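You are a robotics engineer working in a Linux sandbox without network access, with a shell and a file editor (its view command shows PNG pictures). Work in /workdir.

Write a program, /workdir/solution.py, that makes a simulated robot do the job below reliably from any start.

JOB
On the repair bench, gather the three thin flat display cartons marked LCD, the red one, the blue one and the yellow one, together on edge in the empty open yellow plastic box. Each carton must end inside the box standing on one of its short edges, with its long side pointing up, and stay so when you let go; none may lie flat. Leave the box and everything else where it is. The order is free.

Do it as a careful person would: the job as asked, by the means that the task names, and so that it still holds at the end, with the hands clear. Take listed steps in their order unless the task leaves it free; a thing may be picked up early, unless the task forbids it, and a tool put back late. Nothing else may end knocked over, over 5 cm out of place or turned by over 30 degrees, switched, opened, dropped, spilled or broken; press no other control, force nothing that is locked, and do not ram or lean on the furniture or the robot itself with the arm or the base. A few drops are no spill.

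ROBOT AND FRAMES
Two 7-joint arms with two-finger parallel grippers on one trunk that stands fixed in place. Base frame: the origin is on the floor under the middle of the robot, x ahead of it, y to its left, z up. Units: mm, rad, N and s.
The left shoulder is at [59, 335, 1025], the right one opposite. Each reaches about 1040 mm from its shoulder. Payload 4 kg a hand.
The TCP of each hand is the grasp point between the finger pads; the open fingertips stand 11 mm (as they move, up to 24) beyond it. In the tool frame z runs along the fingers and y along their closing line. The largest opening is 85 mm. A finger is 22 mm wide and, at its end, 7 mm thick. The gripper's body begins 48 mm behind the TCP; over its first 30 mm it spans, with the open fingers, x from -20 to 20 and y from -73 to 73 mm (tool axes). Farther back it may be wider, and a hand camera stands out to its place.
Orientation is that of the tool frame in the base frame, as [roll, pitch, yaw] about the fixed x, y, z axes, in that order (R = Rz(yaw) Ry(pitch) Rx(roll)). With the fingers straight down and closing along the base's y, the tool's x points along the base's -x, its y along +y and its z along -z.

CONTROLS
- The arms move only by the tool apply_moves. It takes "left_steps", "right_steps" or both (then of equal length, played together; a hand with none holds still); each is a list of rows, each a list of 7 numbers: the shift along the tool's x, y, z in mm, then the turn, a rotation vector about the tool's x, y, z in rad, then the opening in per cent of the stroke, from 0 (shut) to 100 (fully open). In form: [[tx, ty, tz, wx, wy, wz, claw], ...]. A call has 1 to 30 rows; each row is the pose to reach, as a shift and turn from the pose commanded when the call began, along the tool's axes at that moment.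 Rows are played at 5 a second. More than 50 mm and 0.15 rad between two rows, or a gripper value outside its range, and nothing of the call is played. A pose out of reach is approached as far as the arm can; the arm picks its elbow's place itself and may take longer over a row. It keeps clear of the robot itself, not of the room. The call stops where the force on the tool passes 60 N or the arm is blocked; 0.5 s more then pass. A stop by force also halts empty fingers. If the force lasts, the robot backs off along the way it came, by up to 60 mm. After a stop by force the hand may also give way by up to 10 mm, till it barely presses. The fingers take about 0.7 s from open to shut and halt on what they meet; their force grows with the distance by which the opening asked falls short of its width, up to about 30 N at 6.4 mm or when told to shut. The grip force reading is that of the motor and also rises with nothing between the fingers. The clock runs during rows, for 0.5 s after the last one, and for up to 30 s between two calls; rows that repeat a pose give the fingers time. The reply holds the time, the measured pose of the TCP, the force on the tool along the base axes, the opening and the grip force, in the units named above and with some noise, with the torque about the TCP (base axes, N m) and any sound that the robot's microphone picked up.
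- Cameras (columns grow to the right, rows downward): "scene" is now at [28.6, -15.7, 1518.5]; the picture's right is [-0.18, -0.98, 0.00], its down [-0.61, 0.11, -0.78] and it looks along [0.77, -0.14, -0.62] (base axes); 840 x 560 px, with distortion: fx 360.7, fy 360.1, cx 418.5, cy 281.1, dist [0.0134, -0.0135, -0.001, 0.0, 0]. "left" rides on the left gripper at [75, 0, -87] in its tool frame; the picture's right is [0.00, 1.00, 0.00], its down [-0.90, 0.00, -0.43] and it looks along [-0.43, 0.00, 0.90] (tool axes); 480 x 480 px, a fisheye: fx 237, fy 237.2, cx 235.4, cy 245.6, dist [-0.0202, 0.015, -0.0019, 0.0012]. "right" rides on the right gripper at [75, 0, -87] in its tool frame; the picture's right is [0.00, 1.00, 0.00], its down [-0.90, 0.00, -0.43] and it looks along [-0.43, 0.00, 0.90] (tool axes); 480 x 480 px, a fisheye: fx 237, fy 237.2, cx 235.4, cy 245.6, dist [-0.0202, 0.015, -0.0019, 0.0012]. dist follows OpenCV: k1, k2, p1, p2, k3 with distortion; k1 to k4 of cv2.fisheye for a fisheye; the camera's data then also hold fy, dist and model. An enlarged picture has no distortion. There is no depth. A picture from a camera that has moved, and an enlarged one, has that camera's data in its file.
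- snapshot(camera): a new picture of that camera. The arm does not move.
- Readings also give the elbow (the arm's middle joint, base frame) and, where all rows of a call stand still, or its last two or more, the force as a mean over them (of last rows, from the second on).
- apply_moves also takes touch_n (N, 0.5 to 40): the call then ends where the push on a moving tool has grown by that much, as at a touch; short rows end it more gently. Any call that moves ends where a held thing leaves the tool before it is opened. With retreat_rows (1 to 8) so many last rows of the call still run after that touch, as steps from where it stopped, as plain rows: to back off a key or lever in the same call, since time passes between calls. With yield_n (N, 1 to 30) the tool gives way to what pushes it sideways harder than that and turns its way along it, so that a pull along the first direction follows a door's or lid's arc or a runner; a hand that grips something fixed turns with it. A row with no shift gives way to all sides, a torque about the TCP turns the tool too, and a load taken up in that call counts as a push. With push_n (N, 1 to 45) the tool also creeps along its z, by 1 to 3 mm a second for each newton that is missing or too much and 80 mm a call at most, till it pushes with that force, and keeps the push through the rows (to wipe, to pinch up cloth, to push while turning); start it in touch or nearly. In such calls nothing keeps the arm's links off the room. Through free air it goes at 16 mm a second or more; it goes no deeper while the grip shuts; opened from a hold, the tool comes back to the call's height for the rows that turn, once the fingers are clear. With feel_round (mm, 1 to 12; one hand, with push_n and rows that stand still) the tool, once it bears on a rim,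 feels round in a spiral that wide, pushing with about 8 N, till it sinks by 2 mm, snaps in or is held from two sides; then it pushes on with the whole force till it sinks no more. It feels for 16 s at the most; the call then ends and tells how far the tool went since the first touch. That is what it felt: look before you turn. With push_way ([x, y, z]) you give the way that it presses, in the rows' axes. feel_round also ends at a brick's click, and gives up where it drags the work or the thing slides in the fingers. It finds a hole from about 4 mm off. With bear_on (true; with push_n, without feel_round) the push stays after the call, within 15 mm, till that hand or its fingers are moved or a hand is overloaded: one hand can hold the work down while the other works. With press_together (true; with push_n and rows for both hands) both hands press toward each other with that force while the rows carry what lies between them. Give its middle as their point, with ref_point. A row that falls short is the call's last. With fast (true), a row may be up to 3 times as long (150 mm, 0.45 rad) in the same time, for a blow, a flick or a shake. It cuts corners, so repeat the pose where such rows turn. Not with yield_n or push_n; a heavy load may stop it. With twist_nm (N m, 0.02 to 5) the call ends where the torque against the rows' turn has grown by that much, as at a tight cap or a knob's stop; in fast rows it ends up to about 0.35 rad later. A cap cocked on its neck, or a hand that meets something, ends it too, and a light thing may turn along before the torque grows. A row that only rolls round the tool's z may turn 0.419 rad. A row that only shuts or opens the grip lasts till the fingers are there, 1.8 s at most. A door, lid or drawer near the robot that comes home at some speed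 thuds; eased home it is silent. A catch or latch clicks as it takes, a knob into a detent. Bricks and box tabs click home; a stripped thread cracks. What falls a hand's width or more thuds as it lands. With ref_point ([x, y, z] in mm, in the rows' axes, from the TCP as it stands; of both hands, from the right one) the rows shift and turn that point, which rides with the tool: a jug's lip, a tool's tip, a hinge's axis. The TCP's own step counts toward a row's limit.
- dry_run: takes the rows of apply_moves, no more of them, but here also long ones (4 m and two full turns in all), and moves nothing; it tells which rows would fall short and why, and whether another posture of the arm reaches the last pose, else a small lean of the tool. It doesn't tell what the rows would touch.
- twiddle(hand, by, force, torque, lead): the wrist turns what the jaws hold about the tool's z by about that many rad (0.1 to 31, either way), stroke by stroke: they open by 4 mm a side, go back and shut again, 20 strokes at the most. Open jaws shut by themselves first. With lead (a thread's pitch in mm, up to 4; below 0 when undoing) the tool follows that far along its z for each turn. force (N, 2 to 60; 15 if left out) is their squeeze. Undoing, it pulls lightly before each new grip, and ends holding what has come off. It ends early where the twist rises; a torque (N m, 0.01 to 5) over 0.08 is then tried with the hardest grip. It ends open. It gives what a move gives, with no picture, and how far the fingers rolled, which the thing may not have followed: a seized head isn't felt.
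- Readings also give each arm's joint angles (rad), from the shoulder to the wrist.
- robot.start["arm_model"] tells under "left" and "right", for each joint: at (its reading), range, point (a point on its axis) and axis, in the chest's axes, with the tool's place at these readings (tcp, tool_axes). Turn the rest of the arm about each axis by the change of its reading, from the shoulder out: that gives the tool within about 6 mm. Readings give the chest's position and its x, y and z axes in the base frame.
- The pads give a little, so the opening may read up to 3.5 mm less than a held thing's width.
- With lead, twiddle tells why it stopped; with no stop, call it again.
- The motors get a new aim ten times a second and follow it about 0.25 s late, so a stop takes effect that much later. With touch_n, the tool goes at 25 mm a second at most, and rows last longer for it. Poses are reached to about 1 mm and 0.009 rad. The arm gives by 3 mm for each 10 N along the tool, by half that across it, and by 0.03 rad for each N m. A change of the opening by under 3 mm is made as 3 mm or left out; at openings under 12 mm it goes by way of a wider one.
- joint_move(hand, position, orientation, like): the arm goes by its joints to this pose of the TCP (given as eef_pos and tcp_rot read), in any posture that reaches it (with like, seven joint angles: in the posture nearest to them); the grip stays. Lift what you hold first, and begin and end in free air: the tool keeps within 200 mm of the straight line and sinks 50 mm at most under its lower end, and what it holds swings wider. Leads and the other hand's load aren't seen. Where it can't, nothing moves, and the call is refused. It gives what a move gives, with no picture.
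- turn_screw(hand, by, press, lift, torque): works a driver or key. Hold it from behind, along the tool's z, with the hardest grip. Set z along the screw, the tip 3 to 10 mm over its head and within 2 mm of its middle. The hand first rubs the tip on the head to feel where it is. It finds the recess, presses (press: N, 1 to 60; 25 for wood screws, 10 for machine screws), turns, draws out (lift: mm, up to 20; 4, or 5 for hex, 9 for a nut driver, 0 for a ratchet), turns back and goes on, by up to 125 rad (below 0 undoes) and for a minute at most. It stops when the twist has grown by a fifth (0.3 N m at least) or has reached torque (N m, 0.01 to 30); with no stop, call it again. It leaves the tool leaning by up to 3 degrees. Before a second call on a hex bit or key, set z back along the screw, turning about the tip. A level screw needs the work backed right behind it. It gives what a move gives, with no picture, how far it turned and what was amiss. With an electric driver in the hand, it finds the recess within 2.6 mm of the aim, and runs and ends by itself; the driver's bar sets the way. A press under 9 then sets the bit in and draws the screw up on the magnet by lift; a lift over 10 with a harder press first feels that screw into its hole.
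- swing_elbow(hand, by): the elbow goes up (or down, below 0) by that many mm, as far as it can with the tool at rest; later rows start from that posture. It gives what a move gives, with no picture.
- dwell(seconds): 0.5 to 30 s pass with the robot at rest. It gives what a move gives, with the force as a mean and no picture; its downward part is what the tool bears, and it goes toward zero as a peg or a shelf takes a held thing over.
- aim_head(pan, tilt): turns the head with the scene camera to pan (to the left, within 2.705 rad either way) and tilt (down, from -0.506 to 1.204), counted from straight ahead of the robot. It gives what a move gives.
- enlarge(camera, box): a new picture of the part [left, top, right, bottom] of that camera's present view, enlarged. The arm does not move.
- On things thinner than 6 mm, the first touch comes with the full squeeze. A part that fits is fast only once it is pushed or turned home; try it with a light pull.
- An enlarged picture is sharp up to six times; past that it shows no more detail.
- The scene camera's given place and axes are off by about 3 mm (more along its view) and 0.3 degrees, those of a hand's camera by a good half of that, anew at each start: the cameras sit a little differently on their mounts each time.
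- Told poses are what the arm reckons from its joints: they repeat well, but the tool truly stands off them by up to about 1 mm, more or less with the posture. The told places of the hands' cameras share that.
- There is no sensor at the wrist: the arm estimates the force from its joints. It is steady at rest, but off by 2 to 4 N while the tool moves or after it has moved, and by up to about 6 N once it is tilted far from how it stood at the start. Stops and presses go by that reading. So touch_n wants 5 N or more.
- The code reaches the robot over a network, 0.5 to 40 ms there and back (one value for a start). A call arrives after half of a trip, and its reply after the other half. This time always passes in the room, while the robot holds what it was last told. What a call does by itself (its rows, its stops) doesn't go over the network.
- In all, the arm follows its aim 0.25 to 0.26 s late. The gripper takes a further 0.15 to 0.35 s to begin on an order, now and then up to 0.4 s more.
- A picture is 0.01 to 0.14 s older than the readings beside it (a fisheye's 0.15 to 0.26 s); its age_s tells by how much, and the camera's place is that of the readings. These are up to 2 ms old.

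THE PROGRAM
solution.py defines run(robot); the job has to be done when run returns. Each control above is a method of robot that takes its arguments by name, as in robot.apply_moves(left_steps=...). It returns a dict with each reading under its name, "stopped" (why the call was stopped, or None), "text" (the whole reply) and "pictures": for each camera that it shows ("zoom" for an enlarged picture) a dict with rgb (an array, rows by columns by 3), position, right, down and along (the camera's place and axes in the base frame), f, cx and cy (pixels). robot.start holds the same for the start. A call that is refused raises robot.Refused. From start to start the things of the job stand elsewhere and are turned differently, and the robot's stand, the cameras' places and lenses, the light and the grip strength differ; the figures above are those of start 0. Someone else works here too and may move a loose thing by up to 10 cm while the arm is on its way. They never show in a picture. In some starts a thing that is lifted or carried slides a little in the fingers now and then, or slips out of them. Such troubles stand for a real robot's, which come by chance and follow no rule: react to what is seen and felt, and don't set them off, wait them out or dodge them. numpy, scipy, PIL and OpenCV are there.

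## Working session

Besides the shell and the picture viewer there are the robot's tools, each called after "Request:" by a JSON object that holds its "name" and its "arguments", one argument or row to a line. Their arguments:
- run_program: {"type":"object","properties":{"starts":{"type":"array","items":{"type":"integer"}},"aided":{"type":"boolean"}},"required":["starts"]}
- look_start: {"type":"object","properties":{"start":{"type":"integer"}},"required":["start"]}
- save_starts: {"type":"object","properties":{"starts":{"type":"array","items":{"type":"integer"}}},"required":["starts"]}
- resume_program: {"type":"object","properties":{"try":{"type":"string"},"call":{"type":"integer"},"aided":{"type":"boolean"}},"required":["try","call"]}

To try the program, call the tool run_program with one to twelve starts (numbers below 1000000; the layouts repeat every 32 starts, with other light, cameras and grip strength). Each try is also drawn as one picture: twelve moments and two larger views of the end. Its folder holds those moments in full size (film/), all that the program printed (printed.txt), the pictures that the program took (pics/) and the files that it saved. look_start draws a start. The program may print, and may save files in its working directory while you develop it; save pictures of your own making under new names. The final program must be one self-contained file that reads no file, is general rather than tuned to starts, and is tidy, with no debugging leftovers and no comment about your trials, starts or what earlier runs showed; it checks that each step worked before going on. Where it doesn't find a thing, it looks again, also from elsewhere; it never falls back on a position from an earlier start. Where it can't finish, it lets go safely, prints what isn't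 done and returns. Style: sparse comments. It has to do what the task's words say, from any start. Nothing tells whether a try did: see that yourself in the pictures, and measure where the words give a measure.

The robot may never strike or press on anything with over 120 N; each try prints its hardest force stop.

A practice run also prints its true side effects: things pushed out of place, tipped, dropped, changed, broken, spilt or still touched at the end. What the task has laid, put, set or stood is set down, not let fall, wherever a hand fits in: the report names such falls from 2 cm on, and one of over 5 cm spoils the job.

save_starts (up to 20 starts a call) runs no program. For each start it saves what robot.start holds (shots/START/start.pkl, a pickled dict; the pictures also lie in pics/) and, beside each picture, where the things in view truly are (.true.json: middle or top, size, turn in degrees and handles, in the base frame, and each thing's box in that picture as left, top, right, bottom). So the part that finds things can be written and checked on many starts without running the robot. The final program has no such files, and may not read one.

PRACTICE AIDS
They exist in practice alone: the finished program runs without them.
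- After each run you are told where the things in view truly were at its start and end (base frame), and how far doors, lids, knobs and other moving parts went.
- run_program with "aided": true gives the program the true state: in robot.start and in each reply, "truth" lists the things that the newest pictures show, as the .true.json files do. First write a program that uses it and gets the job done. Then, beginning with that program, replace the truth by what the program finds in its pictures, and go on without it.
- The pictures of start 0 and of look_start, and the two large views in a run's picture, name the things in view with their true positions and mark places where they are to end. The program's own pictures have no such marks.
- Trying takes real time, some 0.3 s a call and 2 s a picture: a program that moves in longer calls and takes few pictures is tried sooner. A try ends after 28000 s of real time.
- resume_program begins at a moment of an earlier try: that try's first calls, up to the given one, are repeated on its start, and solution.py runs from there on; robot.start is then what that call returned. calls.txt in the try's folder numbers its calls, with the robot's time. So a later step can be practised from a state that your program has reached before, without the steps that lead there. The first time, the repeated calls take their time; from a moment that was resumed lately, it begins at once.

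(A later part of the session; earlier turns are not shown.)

Request:
{"name": "run_program", "arguments": {
  "starts": [2,3,4,5,6,7,9,10,11,12,13,14],
  "aided": true
}}

```text
start 2: the program ran to its end; ended at 929 s after 486 calls; force stops 0; side effects: none; picture: runs/010_start2/film.png
truly, at the start (base frame, mm): display carton middle [789.0, 157.0, 812.0], turned -97.0 degrees; dead cell box top [864.0, -77.0, 804.0], turned -115.0 degrees; display carton middle [806.0, -421.0, 812.0], turned 30.0 degrees; display carton middle [856.0, 328.0, 812.0], turned 19.0 degrees
truly, at the end (base frame, mm): display carton middle [880.0, -84.0, 889.0], turned 156.0 degrees; dead cell box top [864.0, -77.0, 804.0], turned -115.0 degrees; display carton middle [727.0, -491.0, 812.0], turned 46.0 degrees; display carton middle [849.0, -19.0, 889.0], turned -24.0 degrees
truly, parts that move: tool drawer slides from 0 (shut) to 340 (open) mm: 0 at the start, 0 to 0 on the way, 0 at the end; tare key slides from 0 (shut) to 2 (open) mm: -0 at the start, -0 to -0 on the way, -0 at the end; right cupboard door turns from 0 (shut) to 100 (open) degrees: 0 at the start, 0 to 0 on the way, 0 at the end; display drawer slides from 0 (shut) to 340 (open) mm: 0 at the start, 0 to 0 on the way, 0 at the end
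Looking again: no way was found to take hold of the blue carton.
Looking again: no way was found to take hold of the blue carton.
Looking again: no way was found to take hold of the blue carton.
Looking again: no way was found to take hold of the blue carton.
Not standing in the box: blue.
calls 486 real 687 s

start 3: the program ran to its end; ended at 290 s after 175 calls; force stops 0; side effects: none; picture: runs/010_start3/film.png
truly, at the start (base frame, mm): display carton middle [900.0, 182.0, 812.0], turned 168.0 degrees; dead cell box top [848.0, -93.0, 804.0], turned 96.0 degrees; display carton middle [775.0, -421.0, 812.0], turned 92.0 degrees; display carton middle [873.0, 415.0, 812.0], turned 105.0 degrees
truly, at the end (base frame, mm): display carton middle [867.0, -90.0, 889.0], turned -176.0 degrees; dead cell box top [848.0, -93.0, 804.0], turned 96.0 degrees; display carton middle [818.0, -142.0, 889.0], turned -173.0 degrees; display carton middle [807.0, -51.0, 889.0], turned -173.0 degrees
truly, parts that move: tool drawer slides from 0 (shut) to 340 (open) mm: 0 at the start, 0 to 0 on the way, 0 at the end; tare key slides from 0 (shut) to 2 (open) mm: -0 at the start, -0 to -0 on the way, -0 at the end; left cupboard door turns from 0 (shut) to 100 (open) degrees: 0 at the start, 0 to 0 on the way, 0 at the end; multimeter dial turns from 0 (shut) to 60 (open) degrees: 0 at the start, 0 to 0 on the way, 0 at the end; display drawer slides from 0 (shut) to 340 (open) mm: 0 at the start, 0 to 0 on the way, 0 at the end
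All three cartons stand in the box.
calls 175 real 274 s

start 4: the program ran to its end; ended at 1422 s after 820 calls; force stops 0; side effects: none; picture: runs/010_start4/film.png
truly, at the start (base frame, mm): display carton middle [862.0, 158.0, 812.0], turned 1.0 degrees; dead cell box top [844.0, -48.0, 804.0], turned -76.0 degrees; display carton middle [809.0, -324.0, 812.0], turned -155.0 degrees; display carton middle [861.0, 382.0, 812.0], turned 59.0 degrees
truly, at the end (base frame, mm): display carton middle [724.0, 186.0, 812.0], turned 46.0 degrees; dead cell box top [844.0, -48.0, 804.0], turned -76.0 degrees; display carton middle [894.0, -85.0, 889.0], turned -166.0 degrees; display carton middle [728.0, 363.0, 812.0], turned 59.0 degrees
truly, parts that move: tool drawer slides from 0 (shut) to 340 (open) mm: 0 at the start, 0 to 0 on the way, 0 at the end; right cupboard door turns from 0 (shut) to 100 (open) degrees: 0 at the start, 0 to 0 on the way, 0 at the end; left cupboard door turns from 0 (shut) to 100 (open) degrees: 0 at the start, 0 to 0 on the way, 0 at the end; multimeter dial turns from 0 (shut) to 60 (open) degrees: 0 at the start, 0 to 0 on the way, 0 at the end; display drawer slides from 0 (shut) to 340 (open) mm: 0 at the start, 0 to 0 on the way, 0 at the end
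Looking again: no way was found to take hold of the red carton.
Looking again: no way was found to take hold of the yellow carton.
Looking again: no way was found to take hold of the red carton.
Looking again: no way was found to take hold of the yellow carton.
Looking again: no way was found to take hold of the red carton.
Looking again: no way was found to take hold of the yellow carton.
Looking again: no way was found to take hold of the red carton.
Looking again: no way was found to take hold of the yellow carton.
Not standing in the box: red, yellow.
calls 820 real 997 s

start 5: the program ran to its end; ended at 1082 s after 579 calls; force stops 0; side effects: none; picture: runs/010_start5/film.png
truly, at the start (base frame, mm): display carton middle [940.0, 80.0, 812.0], turned -86.0 degrees; dead cell box top [866.0, -120.0, 804.0], turned 72.0 degrees; display carton middle [923.0, -349.0, 812.0], turned 49.0 degrees; display carton middle [816.0, 321.0, 812.0], turned 149.0 degrees; used-battery box middle [866.0, -120.0, 835.0], turned 72.0 degrees
truly, at the end (base frame, mm): display carton middle [866.0, -120.0, 889.0], turned -17.0 degrees; display carton middle [884.0, -180.0, 889.0], turned -17.0 degrees; display carton middle [775.0, 393.0, 812.0], turned 134.0 degrees
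truly, parts that move: tool drawer slides from 0 (shut) to 340 (open) mm: 0 at the start, 0 to 0 on the way, 0 at the end; left cupboard door turns from 0 (shut) to 100 (open) degrees: 0 at the start, 0 to 0 on the way, 0 at the end; display drawer slides from 0 (shut) to 340 (open) mm: 0 at the start, 0 to 0 on the way, 0 at the end
Looking again: no way was found to take hold of the red carton.
Looking again: no way was found to take hold of the yellow carton.
Looking again: no way was found to take hold of the yellow carton.
Looking again: no way was found to take hold of the yellow carton.
Looking again: no way was found to take hold of the yellow carton.
Not standing in the box: yellow.
calls 579 real 794 s

start 6: the program ran to its end; ended at 305 s after 184 calls; force stops 0; side effects: none; picture: runs/010_start6/film.png
truly, at the start (base frame, mm): display carton middle [830.0, 150.0, 812.0], turned -90.0 degrees; dead cell box top [833.0, -51.0, 804.0], turned -153.0 degrees; display carton middle [849.0, -327.0, 812.0], turned -1.0 degrees; display carton middle [766.0, 340.0, 812.0], turned -20.0 degrees
truly, at the end (base frame, mm): display carton middle [843.0, -45.0, 889.0], turned -163.0 degrees; dead cell box top [833.0, -51.0, 804.0], turned -153.0 degrees; display carton middle [848.0, -117.0, 889.0], turned 24.0 degrees; display carton middle [791.0, -1.0, 889.0], turned 24.0 degrees
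truly, parts that move: tool drawer slides from 0 (shut) to 340 (open) mm: 0 at the start, 0 to 0 on the way, 0 at the end; left cupboard door turns from 0 (shut) to 100 (open) degrees: 0 at the start, 0 to 0 on the way, 0 at the end; display drawer slides from 0 (shut) to 340 (open) mm: 0 at the start, 0 to 0 on the way, 0 at the end
All three cartons stand in the box.
calls 184 real 285 s

start 7: the program ran to its end; ended at 898 s after 540 calls; force stops 0; side effects: none; picture: runs/010_start7/film.png
truly, at the start (base frame, mm): display carton middle [898.0, 178.0, 812.0], turned -81.0 degrees; dead cell box top [833.0, -60.0, 804.0], turned -82.0 degrees; display carton middle [886.0, -333.0, 812.0], turned 170.0 degrees; display carton middle [799.0, 342.0, 812.0], turned 24.0 degrees; used-battery box middle [833.0, -60.0, 835.0], turned -82.0 degrees
truly, at the end (base frame, mm): display carton middle [851.0, -55.0, 889.0], turned 7.0 degrees; dead cell box top [833.0, -60.0, 804.0], turned -82.0 degrees; display carton middle [806.0, -107.0, 889.0], turned -173.0 degrees; display carton middle [726.0, 269.0, 812.0], turned 47.0 degrees
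truly, parts that move: tool drawer slides from 0 (shut) to 340 (open) mm: 0 at the start, 0 to 0 on the way, 0 at the end; left cupboard door turns from 0 (shut) to 100 (open) degrees: 0 at the start, 0 to 0 on the way, 0 at the end; display drawer slides from 0 (shut) to 340 (open) mm: 0 at the start, 0 to 0 on the way, 0 at the end
Looking again: no way was found to take hold of the yellow carton.
Looking again: no way was found to take hold of the yellow carton.
Looking again: no way was found to take hold of the yellow carton.
Looking again: no way was found to take hold of the yellow carton.
Not standing in the box: yellow.
calls 540 real 650 s

start 9: the program ran to its end; ended at 1562 s after 814 calls; force stops 0; side effects: display box on the floor; picture: runs/010_start9/film.png
truly, at the start (base frame, mm): display carton middle [849.0, 116.0, 812.0], turned 100.0 degrees; dead cell box top [806.0, -60.0, 804.0], turned -2.0 degrees; display carton middle [830.0, -320.0, 812.0], turned 50.0 degrees; display carton middle [843.0, 353.0, 812.0], turned -68.0 degrees; used-battery box middle [806.0, -60.0, 835.0], turned -2.0 degrees
truly, at the end (base frame, mm): display carton middle [726.0, 115.0, 812.0], turned 99.0 degrees; dead cell box top [806.0, -60.0, 804.0], turned -2.0 degrees; display carton middle [179.0, -240.0, 39.0], turned -146.0 degrees; display carton middle [817.0, -124.0, 889.0], turned -6.0 degrees; red probe lead middle [948.0, 609.0, 802.0]; black probe lead middle [976.0, 610.0, 802.0]; worn grey battery middle [1080.0, 410.0, 802.0], turned -82.0 degrees; board brush middle [1070.0, 355.0, 807.0], turned -90.0 degrees
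truly, parts that move: tool drawer slides from 0 (shut) to 340 (open) mm: 0 at the start, 0 to 0 on the way, 0 at the end; tare key slides from 0 (shut) to 2 (open) mm: -0 at the start, -0 to -0 on the way, -0 at the end; left cupboard door turns from 0 (shut) to 100 (open) degrees: 0 at the start, 0 to 0 on the way, 0 at the end; right cupboard door turns from 0 (shut) to 100 (open) degrees: 0 at the start, 0 to 0 on the way, 0 at the end; multimeter dial turns from 0 (shut) to 60 (open) degrees: 0 at the start, 0 to 0 on the way, 0 at the end; display drawer slides from 0 (shut) to 340 (open) mm: 0 at the start, 0 to 0 on the way, 0 at the end
Looking again: no way was found to take hold of the red carton.
Looking again: the blue carton did not get through (stopped in row 8 (right hand): the held thing left the tool; the commanded pose is now the measured one).
Looking again: no way was found to take hold of the yellow carton.
Looking again: no way was found to take hold of the red carton.
Looking again: the blue carton is no longer where it was.
Looking again: no way was found to take hold of the red carton.
Looking again: the blue carton is no longer where it was.
Looking again: no way was found to take hold of the red carton.
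Looking again: the blue carton is no longer where it was.
Not standing in the box: red, blue.
calls 814 real 1247 s

start 10: the program ran to its end; ended at 542 s after 289 calls; force stops 0; side effects: none; picture: runs/010_start10/film.png
truly, at the start (base frame, mm): display carton middle [870.0, 158.0, 812.0], turned -97.0 degrees; dead cell box top [803.0, -75.0, 804.0], turned -100.0 degrees; display carton middle [830.0, -366.0, 812.0], turned -12.0 degrees; display carton middle [833.0, 320.0, 812.0], turned -27.0 degrees
truly, at the end (base frame, mm): display carton middle [775.0, -15.0, 889.0], turned 170.0 degrees; display carton middle [830.0, -129.0, 889.0], turned -10.0 degrees; display carton middle [803.0, -73.0, 889.0], turned -11.0 degrees
truly, parts that move: tool drawer slides from 0 (shut) to 340 (open) mm: 0 at the start, 0 to 0 on the way, 0 at the end; multimeter dial turns from 0 (shut) to 60 (open) degrees: 0 at the start, 0 to 0 on the way, 0 at the end; tare key slides from 0 (shut) to 2 (open) mm: -0 at the start, -0 to -0 on the way, -0 at the end; left cupboard door turns from 0 (shut) to 100 (open) degrees: 0 at the start, 0 to 0 on the way, 0 at the end; display drawer slides from 0 (shut) to 340 (open) mm: 0 at the start, 0 to 0 on the way, 0 at the end
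Looking again: no way was found to take hold of the red carton.
All three cartons stand in the box.
calls 289 real 446 s

start 11: the program ran to its end; ended at 303 s after 193 calls; force stops 0; side effects: none; picture: runs/010_start11/film.png
truly, at the start (base frame, mm): display carton middle [722.0, 153.0, 812.0], turned 50.0 degrees; dead cell box top [745.0, -46.0, 804.0], turned 98.0 degrees; display carton middle [842.0, -317.0, 812.0], turned 56.0 degrees; display carton middle [774.0, 408.0, 812.0], turned -139.0 degrees; used-battery box middle [745.0, -46.0, 835.0], turned 98.0 degrees
truly, at the end (base frame, mm): display carton middle [762.0, -43.0, 889.0], turned 7.0 degrees; dead cell box top [745.0, -46.0, 804.0], turned 98.0 degrees; display carton middle [716.0, -94.0, 889.0], turned 7.0 degrees; display carton middle [705.0, -6.0, 889.0], turned -173.0 degrees
truly, parts that move: tool drawer slides from 0 (shut) to 340 (open) mm: 0 at the start, 0 to 0 on the way, 0 at the end; tare key slides from 0 (shut) to 2 (open) mm: -0 at the start, -0 to -0 on the way, -0 at the end; right cupboard door turns from 0 (shut) to 100 (open) degrees: 0 at the start, 0 to 0 on the way, 0 at the end; left cupboard door turns from 0 (shut) to 100 (open) degrees: 0 at the start, 0 to 0 on the way, 0 at the end; multimeter dial turns from 0 (shut) to 60 (open) degrees: 0 at the start, 0 to 0 on the way, 0 at the end; display drawer slides from 0 (shut) to 340 (open) mm: 0 at the start, 0 to 0 on the way, 0 at the end
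All three cartons stand in the box.
calls 193 real 293 s

start 12: the program ran to its end; ended at 391 s after 241 calls; force stops 0; side effects: dead cell box was pushed out of place; picture: runs/010_start12/film.png
truly, at the start (base frame, mm): display carton middle [774.0, 158.0, 812.0], turned 173.0 degrees; dead cell box top [784.0, -72.0, 804.0], turned 113.0 degrees; display carton middle [745.0, -413.0, 812.0], turned 60.0 degrees; display carton middle [755.0, 361.0, 812.0], turned -138.0 degrees; used-battery box middle [784.0, -72.0, 835.0], turned 113.0 degrees
truly, at the end (base frame, mm): display carton middle [753.0, -124.0, 889.0], turned 177.0 degrees; dead cell box top [784.0, -174.0, 804.0], turned 87.0 degrees; display carton middle [822.0, -224.0, 889.0], turned -3.0 degrees; display carton middle [808.0, -173.0, 889.0], turned 176.0 degrees
truly, parts that move: tool drawer slides from 0 (shut) to 340 (open) mm: 0 at the start, 0 to 0 on the way, 0 at the end; tare key slides from 0 (shut) to 2 (open) mm: -0 at the start, -0 to -0 on the way, -0 at the end; left cupboard door turns from 0 (shut) to 100 (open) degrees: 0 at the start, 0 to 0 on the way, 0 at the end; right cupboard door turns from 0 (shut) to 100 (open) degrees: 0 at the start, 0 to 0 on the way, 0 at the end; multimeter dial turns from 0 (shut) to 60 (open) degrees: 0 at the start, 0 to 0 on the way, 0 at the end; display drawer slides from 0 (shut) to 340 (open) mm: 0 at the start, 0 to 0 on the way, 0 at the end
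All three cartons stand in the box.
calls 241 real 358 s

start 13: the program ran to its end; ended at 328 s after 192 calls; force stops 0; side effects: none; picture: runs/010_start13/film.png
truly, at the start (base frame, mm): display carton middle [955.0, 201.0, 812.0], turned 175.0 degrees; display carton middle [946.0, -306.0, 812.0], turned -8.0 degrees; display carton middle [816.0, 406.0, 812.0], turned 38.0 degrees
truly, at the end (base frame, mm): display carton middle [902.0, -69.0, 889.0], turned 155.0 degrees; display carton middle [893.0, -135.0, 889.0], turned -17.0 degrees; display carton middle [907.0, -7.0, 889.0], turned -24.0 degrees
truly, parts that move: left cupboard door turns from 0 (shut) to 100 (open) degrees: 0 at the start, 0 to 0 on the way, 0 at the end; right cupboard door turns from 0 (shut) to 100 (open) degrees: 0 at the start, 0 to 0 on the way, 0 at the end; tool drawer slides from 0 (shut) to 340 (open) mm: 0 at the start, 0 to 0 on the way, 0 at the end; display drawer slides from 0 (shut) to 340 (open) mm: 0 at the start, 0 to 0 on the way, 0 at the end
All three cartons stand in the box.
calls 192 real 310 s

start 14: the program ran to its end; ended at 898 s after 478 calls; force stops 0; side effects: none; picture: runs/010_start14/film.png
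truly, at the start (base frame, mm): display carton middle [905.0, 88.0, 812.0], turned 99.0 degrees; dead cell box top [844.0, -111.0, 804.0], turned 126.0 degrees; display carton middle [864.0, -437.0, 812.0], turned 134.0 degrees; display carton middle [850.0, 265.0, 812.0], turned 18.0 degrees
truly, at the end (base frame, mm): display carton middle [877.0, -118.0, 889.0], turned 173.0 degrees; dead cell box top [844.0, -111.0, 804.0], turned 126.0 degrees; display carton middle [817.0, -155.0, 889.0], turned 159.0 degrees; display carton middle [777.0, 220.0, 812.0], turned 42.0 degrees
truly, parts that move: tool drawer slides from 0 (shut) to 340 (open) mm: 0 at the start, 0 to 0 on the way, 0 at the end; tare key slides from 0 (shut) to 2 (open) mm: -0 at the start, -0 to -0 on the way, -0 at the end; right cupboard door turns from 0 (shut) to 100 (open) degrees: 0 at the start, 0 to 0 on the way, 0 at the end; display drawer slides from 0 (shut) to 340 (open) mm: 0 at the start, 0 to 0 on the way, 0 at the end
Looking again: no way was found to take hold of the yellow carton.
Looking again: no way was found to take hold of the yellow carton.
Looking again: no way was found to take hold of the yellow carton.
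Looking again: no way was found to take hold of the yellow carton.
Not standing in the box: yellow.
calls 478 real 637 s
```

```bash
cd /workdir/runs; cat > ../dev/lg.sh <<'E'
#!/bin/bash
# lg.sh run from to : calls from..to of a log, trimmed
awk -v a=$2 -v b=$3 '/^[0-9]+ /{n=$1} n>=a&&n<=b' /workdir/runs/$1/log.txt | grep -v "^[0-9]* dwell$\|^[0-9]* enlarge" | sed 's/ up2 tilt 0.0//g; s/apply_moves/am/; s/joint_move/jm/; s/stopped in row/row/' | { [ -z "$4" ] && sed 's/ q\[[^]]*\]//; s/ F\[[^]]*\]//' || cat; } | cut -c1-200
E
chmod +x ../dev/lg.sh; for s in 2 4 5 7 14; do echo == $s; grep -A7 "# posture" 010_start$s/log.txt | grep -c posture;  awk '/# posture/{k=0;on=1} on&&/# refit/{k++; if(k<=2)print k,$0} /# grasp|# held/{on=0}' 010_start$s/log.txt | sed 's/ up2 tilt 0.0//' | sed -n '3,8p' | cut -c1-150; done; echo; grep -n "TROUBLE" 010_start9/log.txt | head -3; grep -n " B\[" 010_start12/log.txt | cut -c1-120
```

```text
== 2
29
1    # refit right blue [[ 733.5 -493.2  812. ] yaw 46.4 share 0.84 n 57 spread 4.1 fwd 0.0]
2    # refit right blue [[ 758.7 -488.3  812. ] yaw 28.8 share 0.45 n 38 spread 7.7 fwd -0.2]
1    # refit right blue [[ 733.8 -492.9  812. ] yaw 46.8 share 0.84 n 57 spread 4.1 fwd -0.1]
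2    # refit right blue [[ 753.2 -490.   812. ] yaw 32.8 share 0.48 n 40 spread 6.9 fwd -0.1]
1    # refit right blue [[ 733.3 -492.8  812. ] yaw 46.7 share 0.85 n 58 spread 4.1 fwd -0.0]
2    # refit right blue [[ 754.6 -489.8  812. ] yaw 32.1 share 0.49 n 41 spread 6.9 fwd -0.0]
== 4
54
1    # refit left red [[717.2 184.5 812. ] yaw 45.3 share 0.48 n 28 spread 4.2 fwd 0.0]
2    # refit left red [[725.  187.7 812. ] yaw 45.7 share 0.87 n 61 spread 0.5 fwd -0.2]
1    # refit left red [[717.4 184.6 812. ] yaw 45.3 share 0.57 n 34 spread 4.2 fwd 0.0]
2    # refit left red [[754.6 185.7 812. ] yaw 32.7 share 0.43 n 36 spread 6.8 fwd -0.1]
1    # refit left red [[716.6 184.6 812. ] yaw 45.3 share 0.47 n 27 spread 4.2 fwd 0.0]
2    # refit left red [[724.8 187.2 812. ] yaw 45.6 share 0.88 n 61 spread 0.6 fwd -0.1]
== 5
35
1    # refit left red [[773.6  82.9 812. ] yaw -85.2 share 0.76 n 47 spread 4.2 fwd 0.1]
2    # refit left red [[787.5  66.3 812. ] yaw -75.8 share 0.55 n 46 spread 6.5 fwd 0.0]
1    # refit left red [[773.4  83.5 812. ] yaw -85.1 share 0.79 n 49 spread 4.2 fwd 0.0]
2    # refit left red [[786.9  67.  812. ] yaw -76.5 share 0.57 n 48 spread 6.5 fwd -0.2]
1    # refit left red [[772.9  83.9 812. ] yaw -85.2 share 0.80 n 52 spread 4.2 fwd 0.1]
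2    # refit left red [[786.5  67.7 812. ] yaw -76.8 share 0.58 n 49 spread 6.3 fwd 0.1]
== 7
29
1    # refit right blue [[ 725.  -292.2  812. ] yaw -43.7 share 0.91 n 61 spread 4.1 fwd -0.0]
2    # refit right blue [[ 728.1 -292.5  812. ] yaw -42.6 share 1.00 n 84 spread 4.8 fwd -0.0]
1    # refit left yellow [[717.5 269.7 812. ] yaw 46.3 share 0.78 n 43 spread 4.2 fwd 0.2]
2    # refit left yellow [[737.9 285.8 812. ] yaw 24.9 share 0.37 n 31 spread 6.1 fwd -0.1]
1    # refit left yellow [[717.2 269.5 812. ] yaw 46.3 share 0.70 n 43 spread 4.1 fwd -0.1]
2    # refit left yellow [[738.3 280.1 812. ] yaw 32.8 share 0.46 n 39 spread 7.3 fwd -0.2]
== 14
29
1    # refit right blue [[ 777.9 -506.   812. ] yaw -46.5 share 0.94 n 65 spread 4.1 fwd 0.0]
2    # refit right blue [[ 779.9 -505.6  812. ] yaw -46.0 share 1.00 n 84 spread 4.6 fwd 0.0]
1    # refit left yellow [[768.2 221.2 812. ] yaw 39.2 share 0.66 n 41 spread 4.2 fwd 0.1]
2    # refit left yellow [[780.  220.7 812. ] yaw 42.1 share 1.00 n 69 spread 0.5 fwd -0.3]
1    # refit left yellow [[768.4 220.7 812. ] yaw 39.0 share 0.66 n 40 spread 4.2 fwd 0.1]
2    # refit left yellow [[780.4 220.5 812. ] yaw 42.1 share 1.00 n 69 spread 0.5 fwd -0.2]

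173:   # TROUBLE no way was found to take hold of the red carton
272:   # TROUBLE the blue carton did not get through (stopped in row 8 (right hand): the held thing left the tool; the commanded pose is now the measured one)
457:   # TROUBLE no way was found to take hold of the yellow carton
2:      T C[774, 158, 812] y-7 t0 B[784, -72, 804] y-67 C[745, -413, 812] y60 t0 C[755, 361, 812] y42 t0
126:      T C[820, -83, 953] y-3 t90 B[784, -173, 804] y87
135:      T C[823, -84, 897] y-3 t90 B[784, -174, 804] y87
```

```bash
cd /workdir/dev; ./lg.sh 010_start12 36 100 | cut -c1-170; echo; awk 'NR>=250&&NR<=290' ../runs/010_start9/log.txt | grep -v "dwell\|enlarge" | sed 's/ up2 tilt 0.0//g' | cut -c1-220
```

```text
36 jm l t71 p[639.9 104.  997.3] op46.4
   # refit left red [[682.3  97.2 812. ] yaw -28.2 share 0.93 n 63 spread 0.5 fwd -1.4]
   # refit left yellow [[754.6 363.7 812. ] yaw 42.0 share 0.74 n 49 spread 2.6 fwd -3.3]
   # box ['left'] [[788.2 -76.5 835. ] yaw -67.2 share 0.95 n 72 spread 1.4 fwd -4.8]
   # edge 651.12
   # grasp None
   # drag (2.00, [-6.2  0.   0. ], 0.00, 2, 46.00)
39 am l6 t75 p[699.3  96.3 908.3] op46.4
40 am l5 t76 p[699.   95.9 864.2] op46.4
   # refit left red [[681.7  97.6 812. ] yaw -28.9 share 0.93 n 54 spread 0.6 fwd -0.6]
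42 am l8 touch_n=5.0 t78 p[698.7  96.2 848.6] op46.4 STOP row 8 (left hand): touch
   # refit left red [[682.4  97.1 812. ] yaw -28.2 share 0.78 n 43 spread 0.7 fwd -0.6]
45 am l2 push_n=10.0 t80 p[695.3  95.7 848.6] op46.8
      T C[677, 98, 812] y-27 t0
46 am l4 t82 p[693.7  96.3 913.3] op46.4
      T C[676, 98, 812] y-27 t0
47 jm l t83 p[639.6 108.1 996.6] op46.4
   # refit left red [[677.6  97.  812. ] yaw -26.4 share 0.91 n 63 spread 0.5 fwd -1.0]
   # refit left yellow [[754.4 362.3 812. ] yaw 42.0 share 0.80 n 45 spread 2.5 fwd -1.6]
   # box ['left'] [[788.3 -76.5 835. ] yaw -67.2 share 0.94 n 65 spread 1.3 fwd -4.1]
   # edge 651.27
   # grasp 1.88
   # drag (2.79, [ -1.2 110.    0. ], -0.64, 19, 85.00)
   # posture 0.15 [-30.5  69.2   0. ] 64.00
50 jm l t89 p[577.2 234.1 904.2] op46.4
51 jm l t92 p[565.2  48.  982. ] op46.4
53 am l7 t95 p[566.1  49.3 873.3] op49.1
   # refit left red [[674.   96.6 812. ] yaw -25.9 share 0.86 n 55 spread 4.2 fwd 0.1]
55 am l5 t97 p[565.6  48.6 812.6] op49.1
   # refit left red [[677.9  97.2 812. ] yaw -25.9 share 1.00 n 84 spread 4.9 fwd -0.1]
57 am l9 touch_n=8.0 t99 p[619.5  49.4 812.9] op49.1
58 am l6 t102 p[619.4  48.9 812.8] op23.7
   # held red [[678.8  98.3 812.7] yaw -26.5 up2 tilt 0.1 share 0.99 n 207 spread 3.1 fwd 0.6] ([-31.1  70.7  -0. ], 63.68)
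62 am l20 t106 p[723.8  46.1 933.4] op23.7
      T C[763, 93, 890] y-3 t46
63 am l20 t111 p[774.1  73.7 969.1] op23.7
      T C[798, 84, 894] y21 t90
   # held red [[800.6  84.3 892.8] yaw 21.1 up1 tilt 2.3 share 0.98 n 120 spread 3.6 fwd 0.2] ([-31.6  75.1  -0. ], 65.89)
67 am l1 t112 p[774.4  73.2 973.9] op23.7
      T C[802, 84, 899] y21 t90
68 am l16 touch_n=5.0 t115 p[774.9  73.6 959.4] op23.7 STOP row 14 (left hand): touch
      T C[802, 85, 885] y21 t90
   # land -0.72
69 am l7 t118 p[774.8  73.6 959.4] op32.8
70 am l5 t119 p[779.2  76.4 937.2] op32.8
71 am l6 t121 p[779.3  75.6 937.8] op23.7
   # box ['left', 'right', 'scene'] [[786.2 -70.6 835. ] yaw -66.7 share 0.99 n 129 spread 3.3 fwd 1.9]
75 am l17 t126 p[ 801.6  -83.5 1025.9] op23.7
      T C[820, -83, 953] y-3 t90 B[784, -173, 804] y87
      T C[820, -83, 954] y-3 t90
   # held red [[822.  -84.8 952.9] yaw -3.5 up1 tilt 7.6 share 0.91 n 151 spread 3.2 fwd -1.1] ([-30.   69.7  -0. ], 67.48)
79 am l4 t128 p[ 797.4  -83.4 1044.1] op23.7
      T C[825, -84, 975] y-3 t89
80 am l15 touch_n=7.0 t131 p[798.  -83.4 969.7] op23.7
      T C[823, -84, 897] y-3 t90 B[784, -174, 804] y87
81 am l14 touch_n=5.0 t134 p[798.3 -83.2 957.8] op23.7 STOP row 14 (left hand): touch
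      T C[823, -84, 885] y-4 t90
   # land -0.86
82 am l7 t137 p[798.3 -83.2 957.8] op32.8
      T C[824, -84, 885] y-4 t90
83 am l8 t139 p[739.7 -79.5 982.2] op32.8
84 am l3 t140 p[ 692.2  -76.2 1046.6] op32.8
85 jm l t144 p[657.2 291.3 916.1] op32.8
86 jm l t148 p[482.6 402.2 856.2] op32.8
87 jm l t155 p[ 519.9  540.  1089.9] op32.8
   # stood red [[826.9 -82.7 889. ] yaw -3.8 up1 tilt 0.0 share 0.92 n 194 spread 4.2 fwd -0.7]
   # box ['scene'] [[ 805.4 -150.4  835. ] yaw -3.1 share 0.55 n 32 spread 2.4 fwd 0.1]
   # survey edge [651.2   0.  800. ] yaw -0.1 box [ 785.7 -170.4  835. ] yaw 86.8 | red [827.9 -85.2 889. ] yaw -3.5 up1 tilt 0.0 | yellow [756.2 365.7 812. ] yaw 41.7 | 
93 jm (cpu 2.3) r t163 p[ 605.9 -371.7  982. ] op85.2
94 jm r t167 p[ 757.4 -176.  1034.8] op85.2
   # inspect box [[ 786.7 -172.3  835. ] yaw 86.8 share 0.97 n 60 spread 0.4 fwd -3.8]
97 jm r t170 p[ 677.9 -407.2  996.9] op85.2
   # refit right blue [[ 747.3 -412.3  812. ] yaw 59.9 share 0.91 n 69 spread 0.5 fwd -0.5]
   # refit right red [[826.7 -80.4 889. ] yaw -3.2 up1 tilt 0.0 share 1.00 n 25 spread 60.0 fwd -0.0]
   # box ['right'] [[ 786.7 -169.4  835. ] yaw 87.2 share 0.83 n 53 spread 2.1 fwd -4.0]
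   # edge 652.22
   # grasp None
   # drag (0.91, [-70.1 -20.1   0. ], 0.00, 12, 46.00)
100 am r7 t175 p[ 765.1 -413.   908. ] op46.4

149 apply_moves r22 t266 p[ 754.7 -311.8  926.5] F[ 2.7 -0.4  2.2] op23.1 q[-0.5  1.1 -0.8  2.  -0.  -1.2  1.4]
      T C[801, -336, 889] y24 t47
150 apply_moves r21 t271 p[ 794.5 -213.   959.6] F[ 2.8 -2.   1.6] op23.5 q[-0.3  1.  -1.1  1.6 -1.1 -1.   1.4]
      T C[830, -216, 885] y-7 t90
   # held blue [[ 833.3 -217.   884.5] yaw -6.7 up1 tilt 0.5 share 0.91 n 138 spread 3.5 fwd 0.2] ([-39.2  75.    0. ], 56.61)
154 apply_moves r2 t272 p[ 782.5 -212.7  973.7] F[ 3.7 -0.5  0.2] op23.5 q[-0.3  1.  -1.1  1.6 -1.1 -1.   1.4]
      T C[818, -217, 899] y-7 t90
155 apply_moves r16 touch_n=5.0 t275 p[ 782.3 -212.1  959.3] F[ 2.8 -0.4  3.2] op23.5 q[-0.3  1.  -1.1  1.6 -1.1 -1.   1.4] STOP stopped in row 13 (right hand): touch
      T C[818, -216, 885] y-7 t90
   # land -0.72
156 apply_moves r7 t278 p[ 782.3 -212.1  959.3] F[ 2.9 -0.5  2.7] op32.3 q[-0.3  1.  -1.1  1.6 -1.1 -1.   1.4]
157 apply_moves r6 t280 p[ 794.5 -213.   937.1] F[ 2.  -0.4  4.1] op32.3 q[-0.3  1.  -1.   1.7 -0.9 -1.   1.2]
158 apply_moves r6 t282 p[ 794.4 -213.2  937. ] F[ 1.9 -0.4  4.1] op23.5 q[-0.3  1.  -1.   1.7 -0.9 -1.   1.2]
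   # box ['right', 'left', 'scene'] [[809.9 -60.7 835. ] yaw -1.7 share 0.99 n 178 spread 2.6 fwd 1.6]
162 apply_moves r13 t284 p[ 794.5 -152.2 1020.4] F[ 2.6 -2.2  2.2] op0.0 q[-0.1  0.9 -1.1  1.5 -1.1 -1.1  1.4] STOP stopped in row 8 (right hand): the held thing left the tool
      T C[581, -171, 630] y4 t85
   # TROUBLE the blue carton did not get through (stopped in row 8 (right hand): the held thing left the tool; the commanded pose is now the measured one)
163 apply_moves r5 t286 p[ 734.  -144.2 1074.9] F[ 2.3 -1.4 -0.1] op0.0 q[-0.2  0.8 -1.1  1.6 -1.3 -1.2  1.4] SOUND thud
      T C[157, -219, 46] y30 t24
164 joint_move r t290 p[ 750.  -364.2 1002.1] F[2.6 0.2 1.5] op0.0 q[-0.7  0.7 -0.8  1.7 -1.2  0.1  1.8]
165 joint_move r t295 p[ 519.9 -539.9 1090.3] F[4.8 0.5 0.3] op0.0 q[-1.3  0.6 -0.4  1.8 -1.2  1.3  2.3]
   # box ['scene'] [[812.3 -61.1 835. ] yaw -2.1 share 0.84 n 64 spread 0.7 fwd -1.4]
168 joint_move (cpu 1.7) l t302 p[ 612.3  358.3 1000.6] F[1.5 2.5 1.7] op49.1 q[-0.6  0.6 -0.3  1.4 -0.5  1.1  1.1]
169 joint_move l t306 p[ 750.8  123.6 1109.7] F[0.7 1.  1.7] op49.1 q[ 0.1  0.6 -0.3  1.   0.2  0.9 -0.1]
172 joint_move l t312 p[ 612.4  357.9 1000.6] F[1.1 1.7 1.2] op49.1 q[-0.6  0.6 -0.3  1.4 -0.5  1.1  1.1]
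173 joint_move l t316 p[ 519.9  540.2 1090. ] F[3.4 2.9 2.3] op49.1 q[-1.3  0.6 -0.4  1.8 -1.2  1.3  2.3]
175 joint_move r t321 p[ 628.2 -373.2 1016.6] F[1.2 0.7 1.9] op0.0 q[-0.6  0.6 -0.3  1.3 -0.5  1.2  1.1]
      T C[158, -219, 46] y30 t24
176 joint_move r t325 p[ 776.3 -163.1 1115.7] F[ 2.1 -2.1 -0.7] op0.0 q[ 0.1  0.7 -0.2  0.8  0.2  1.2 -0.1]
```

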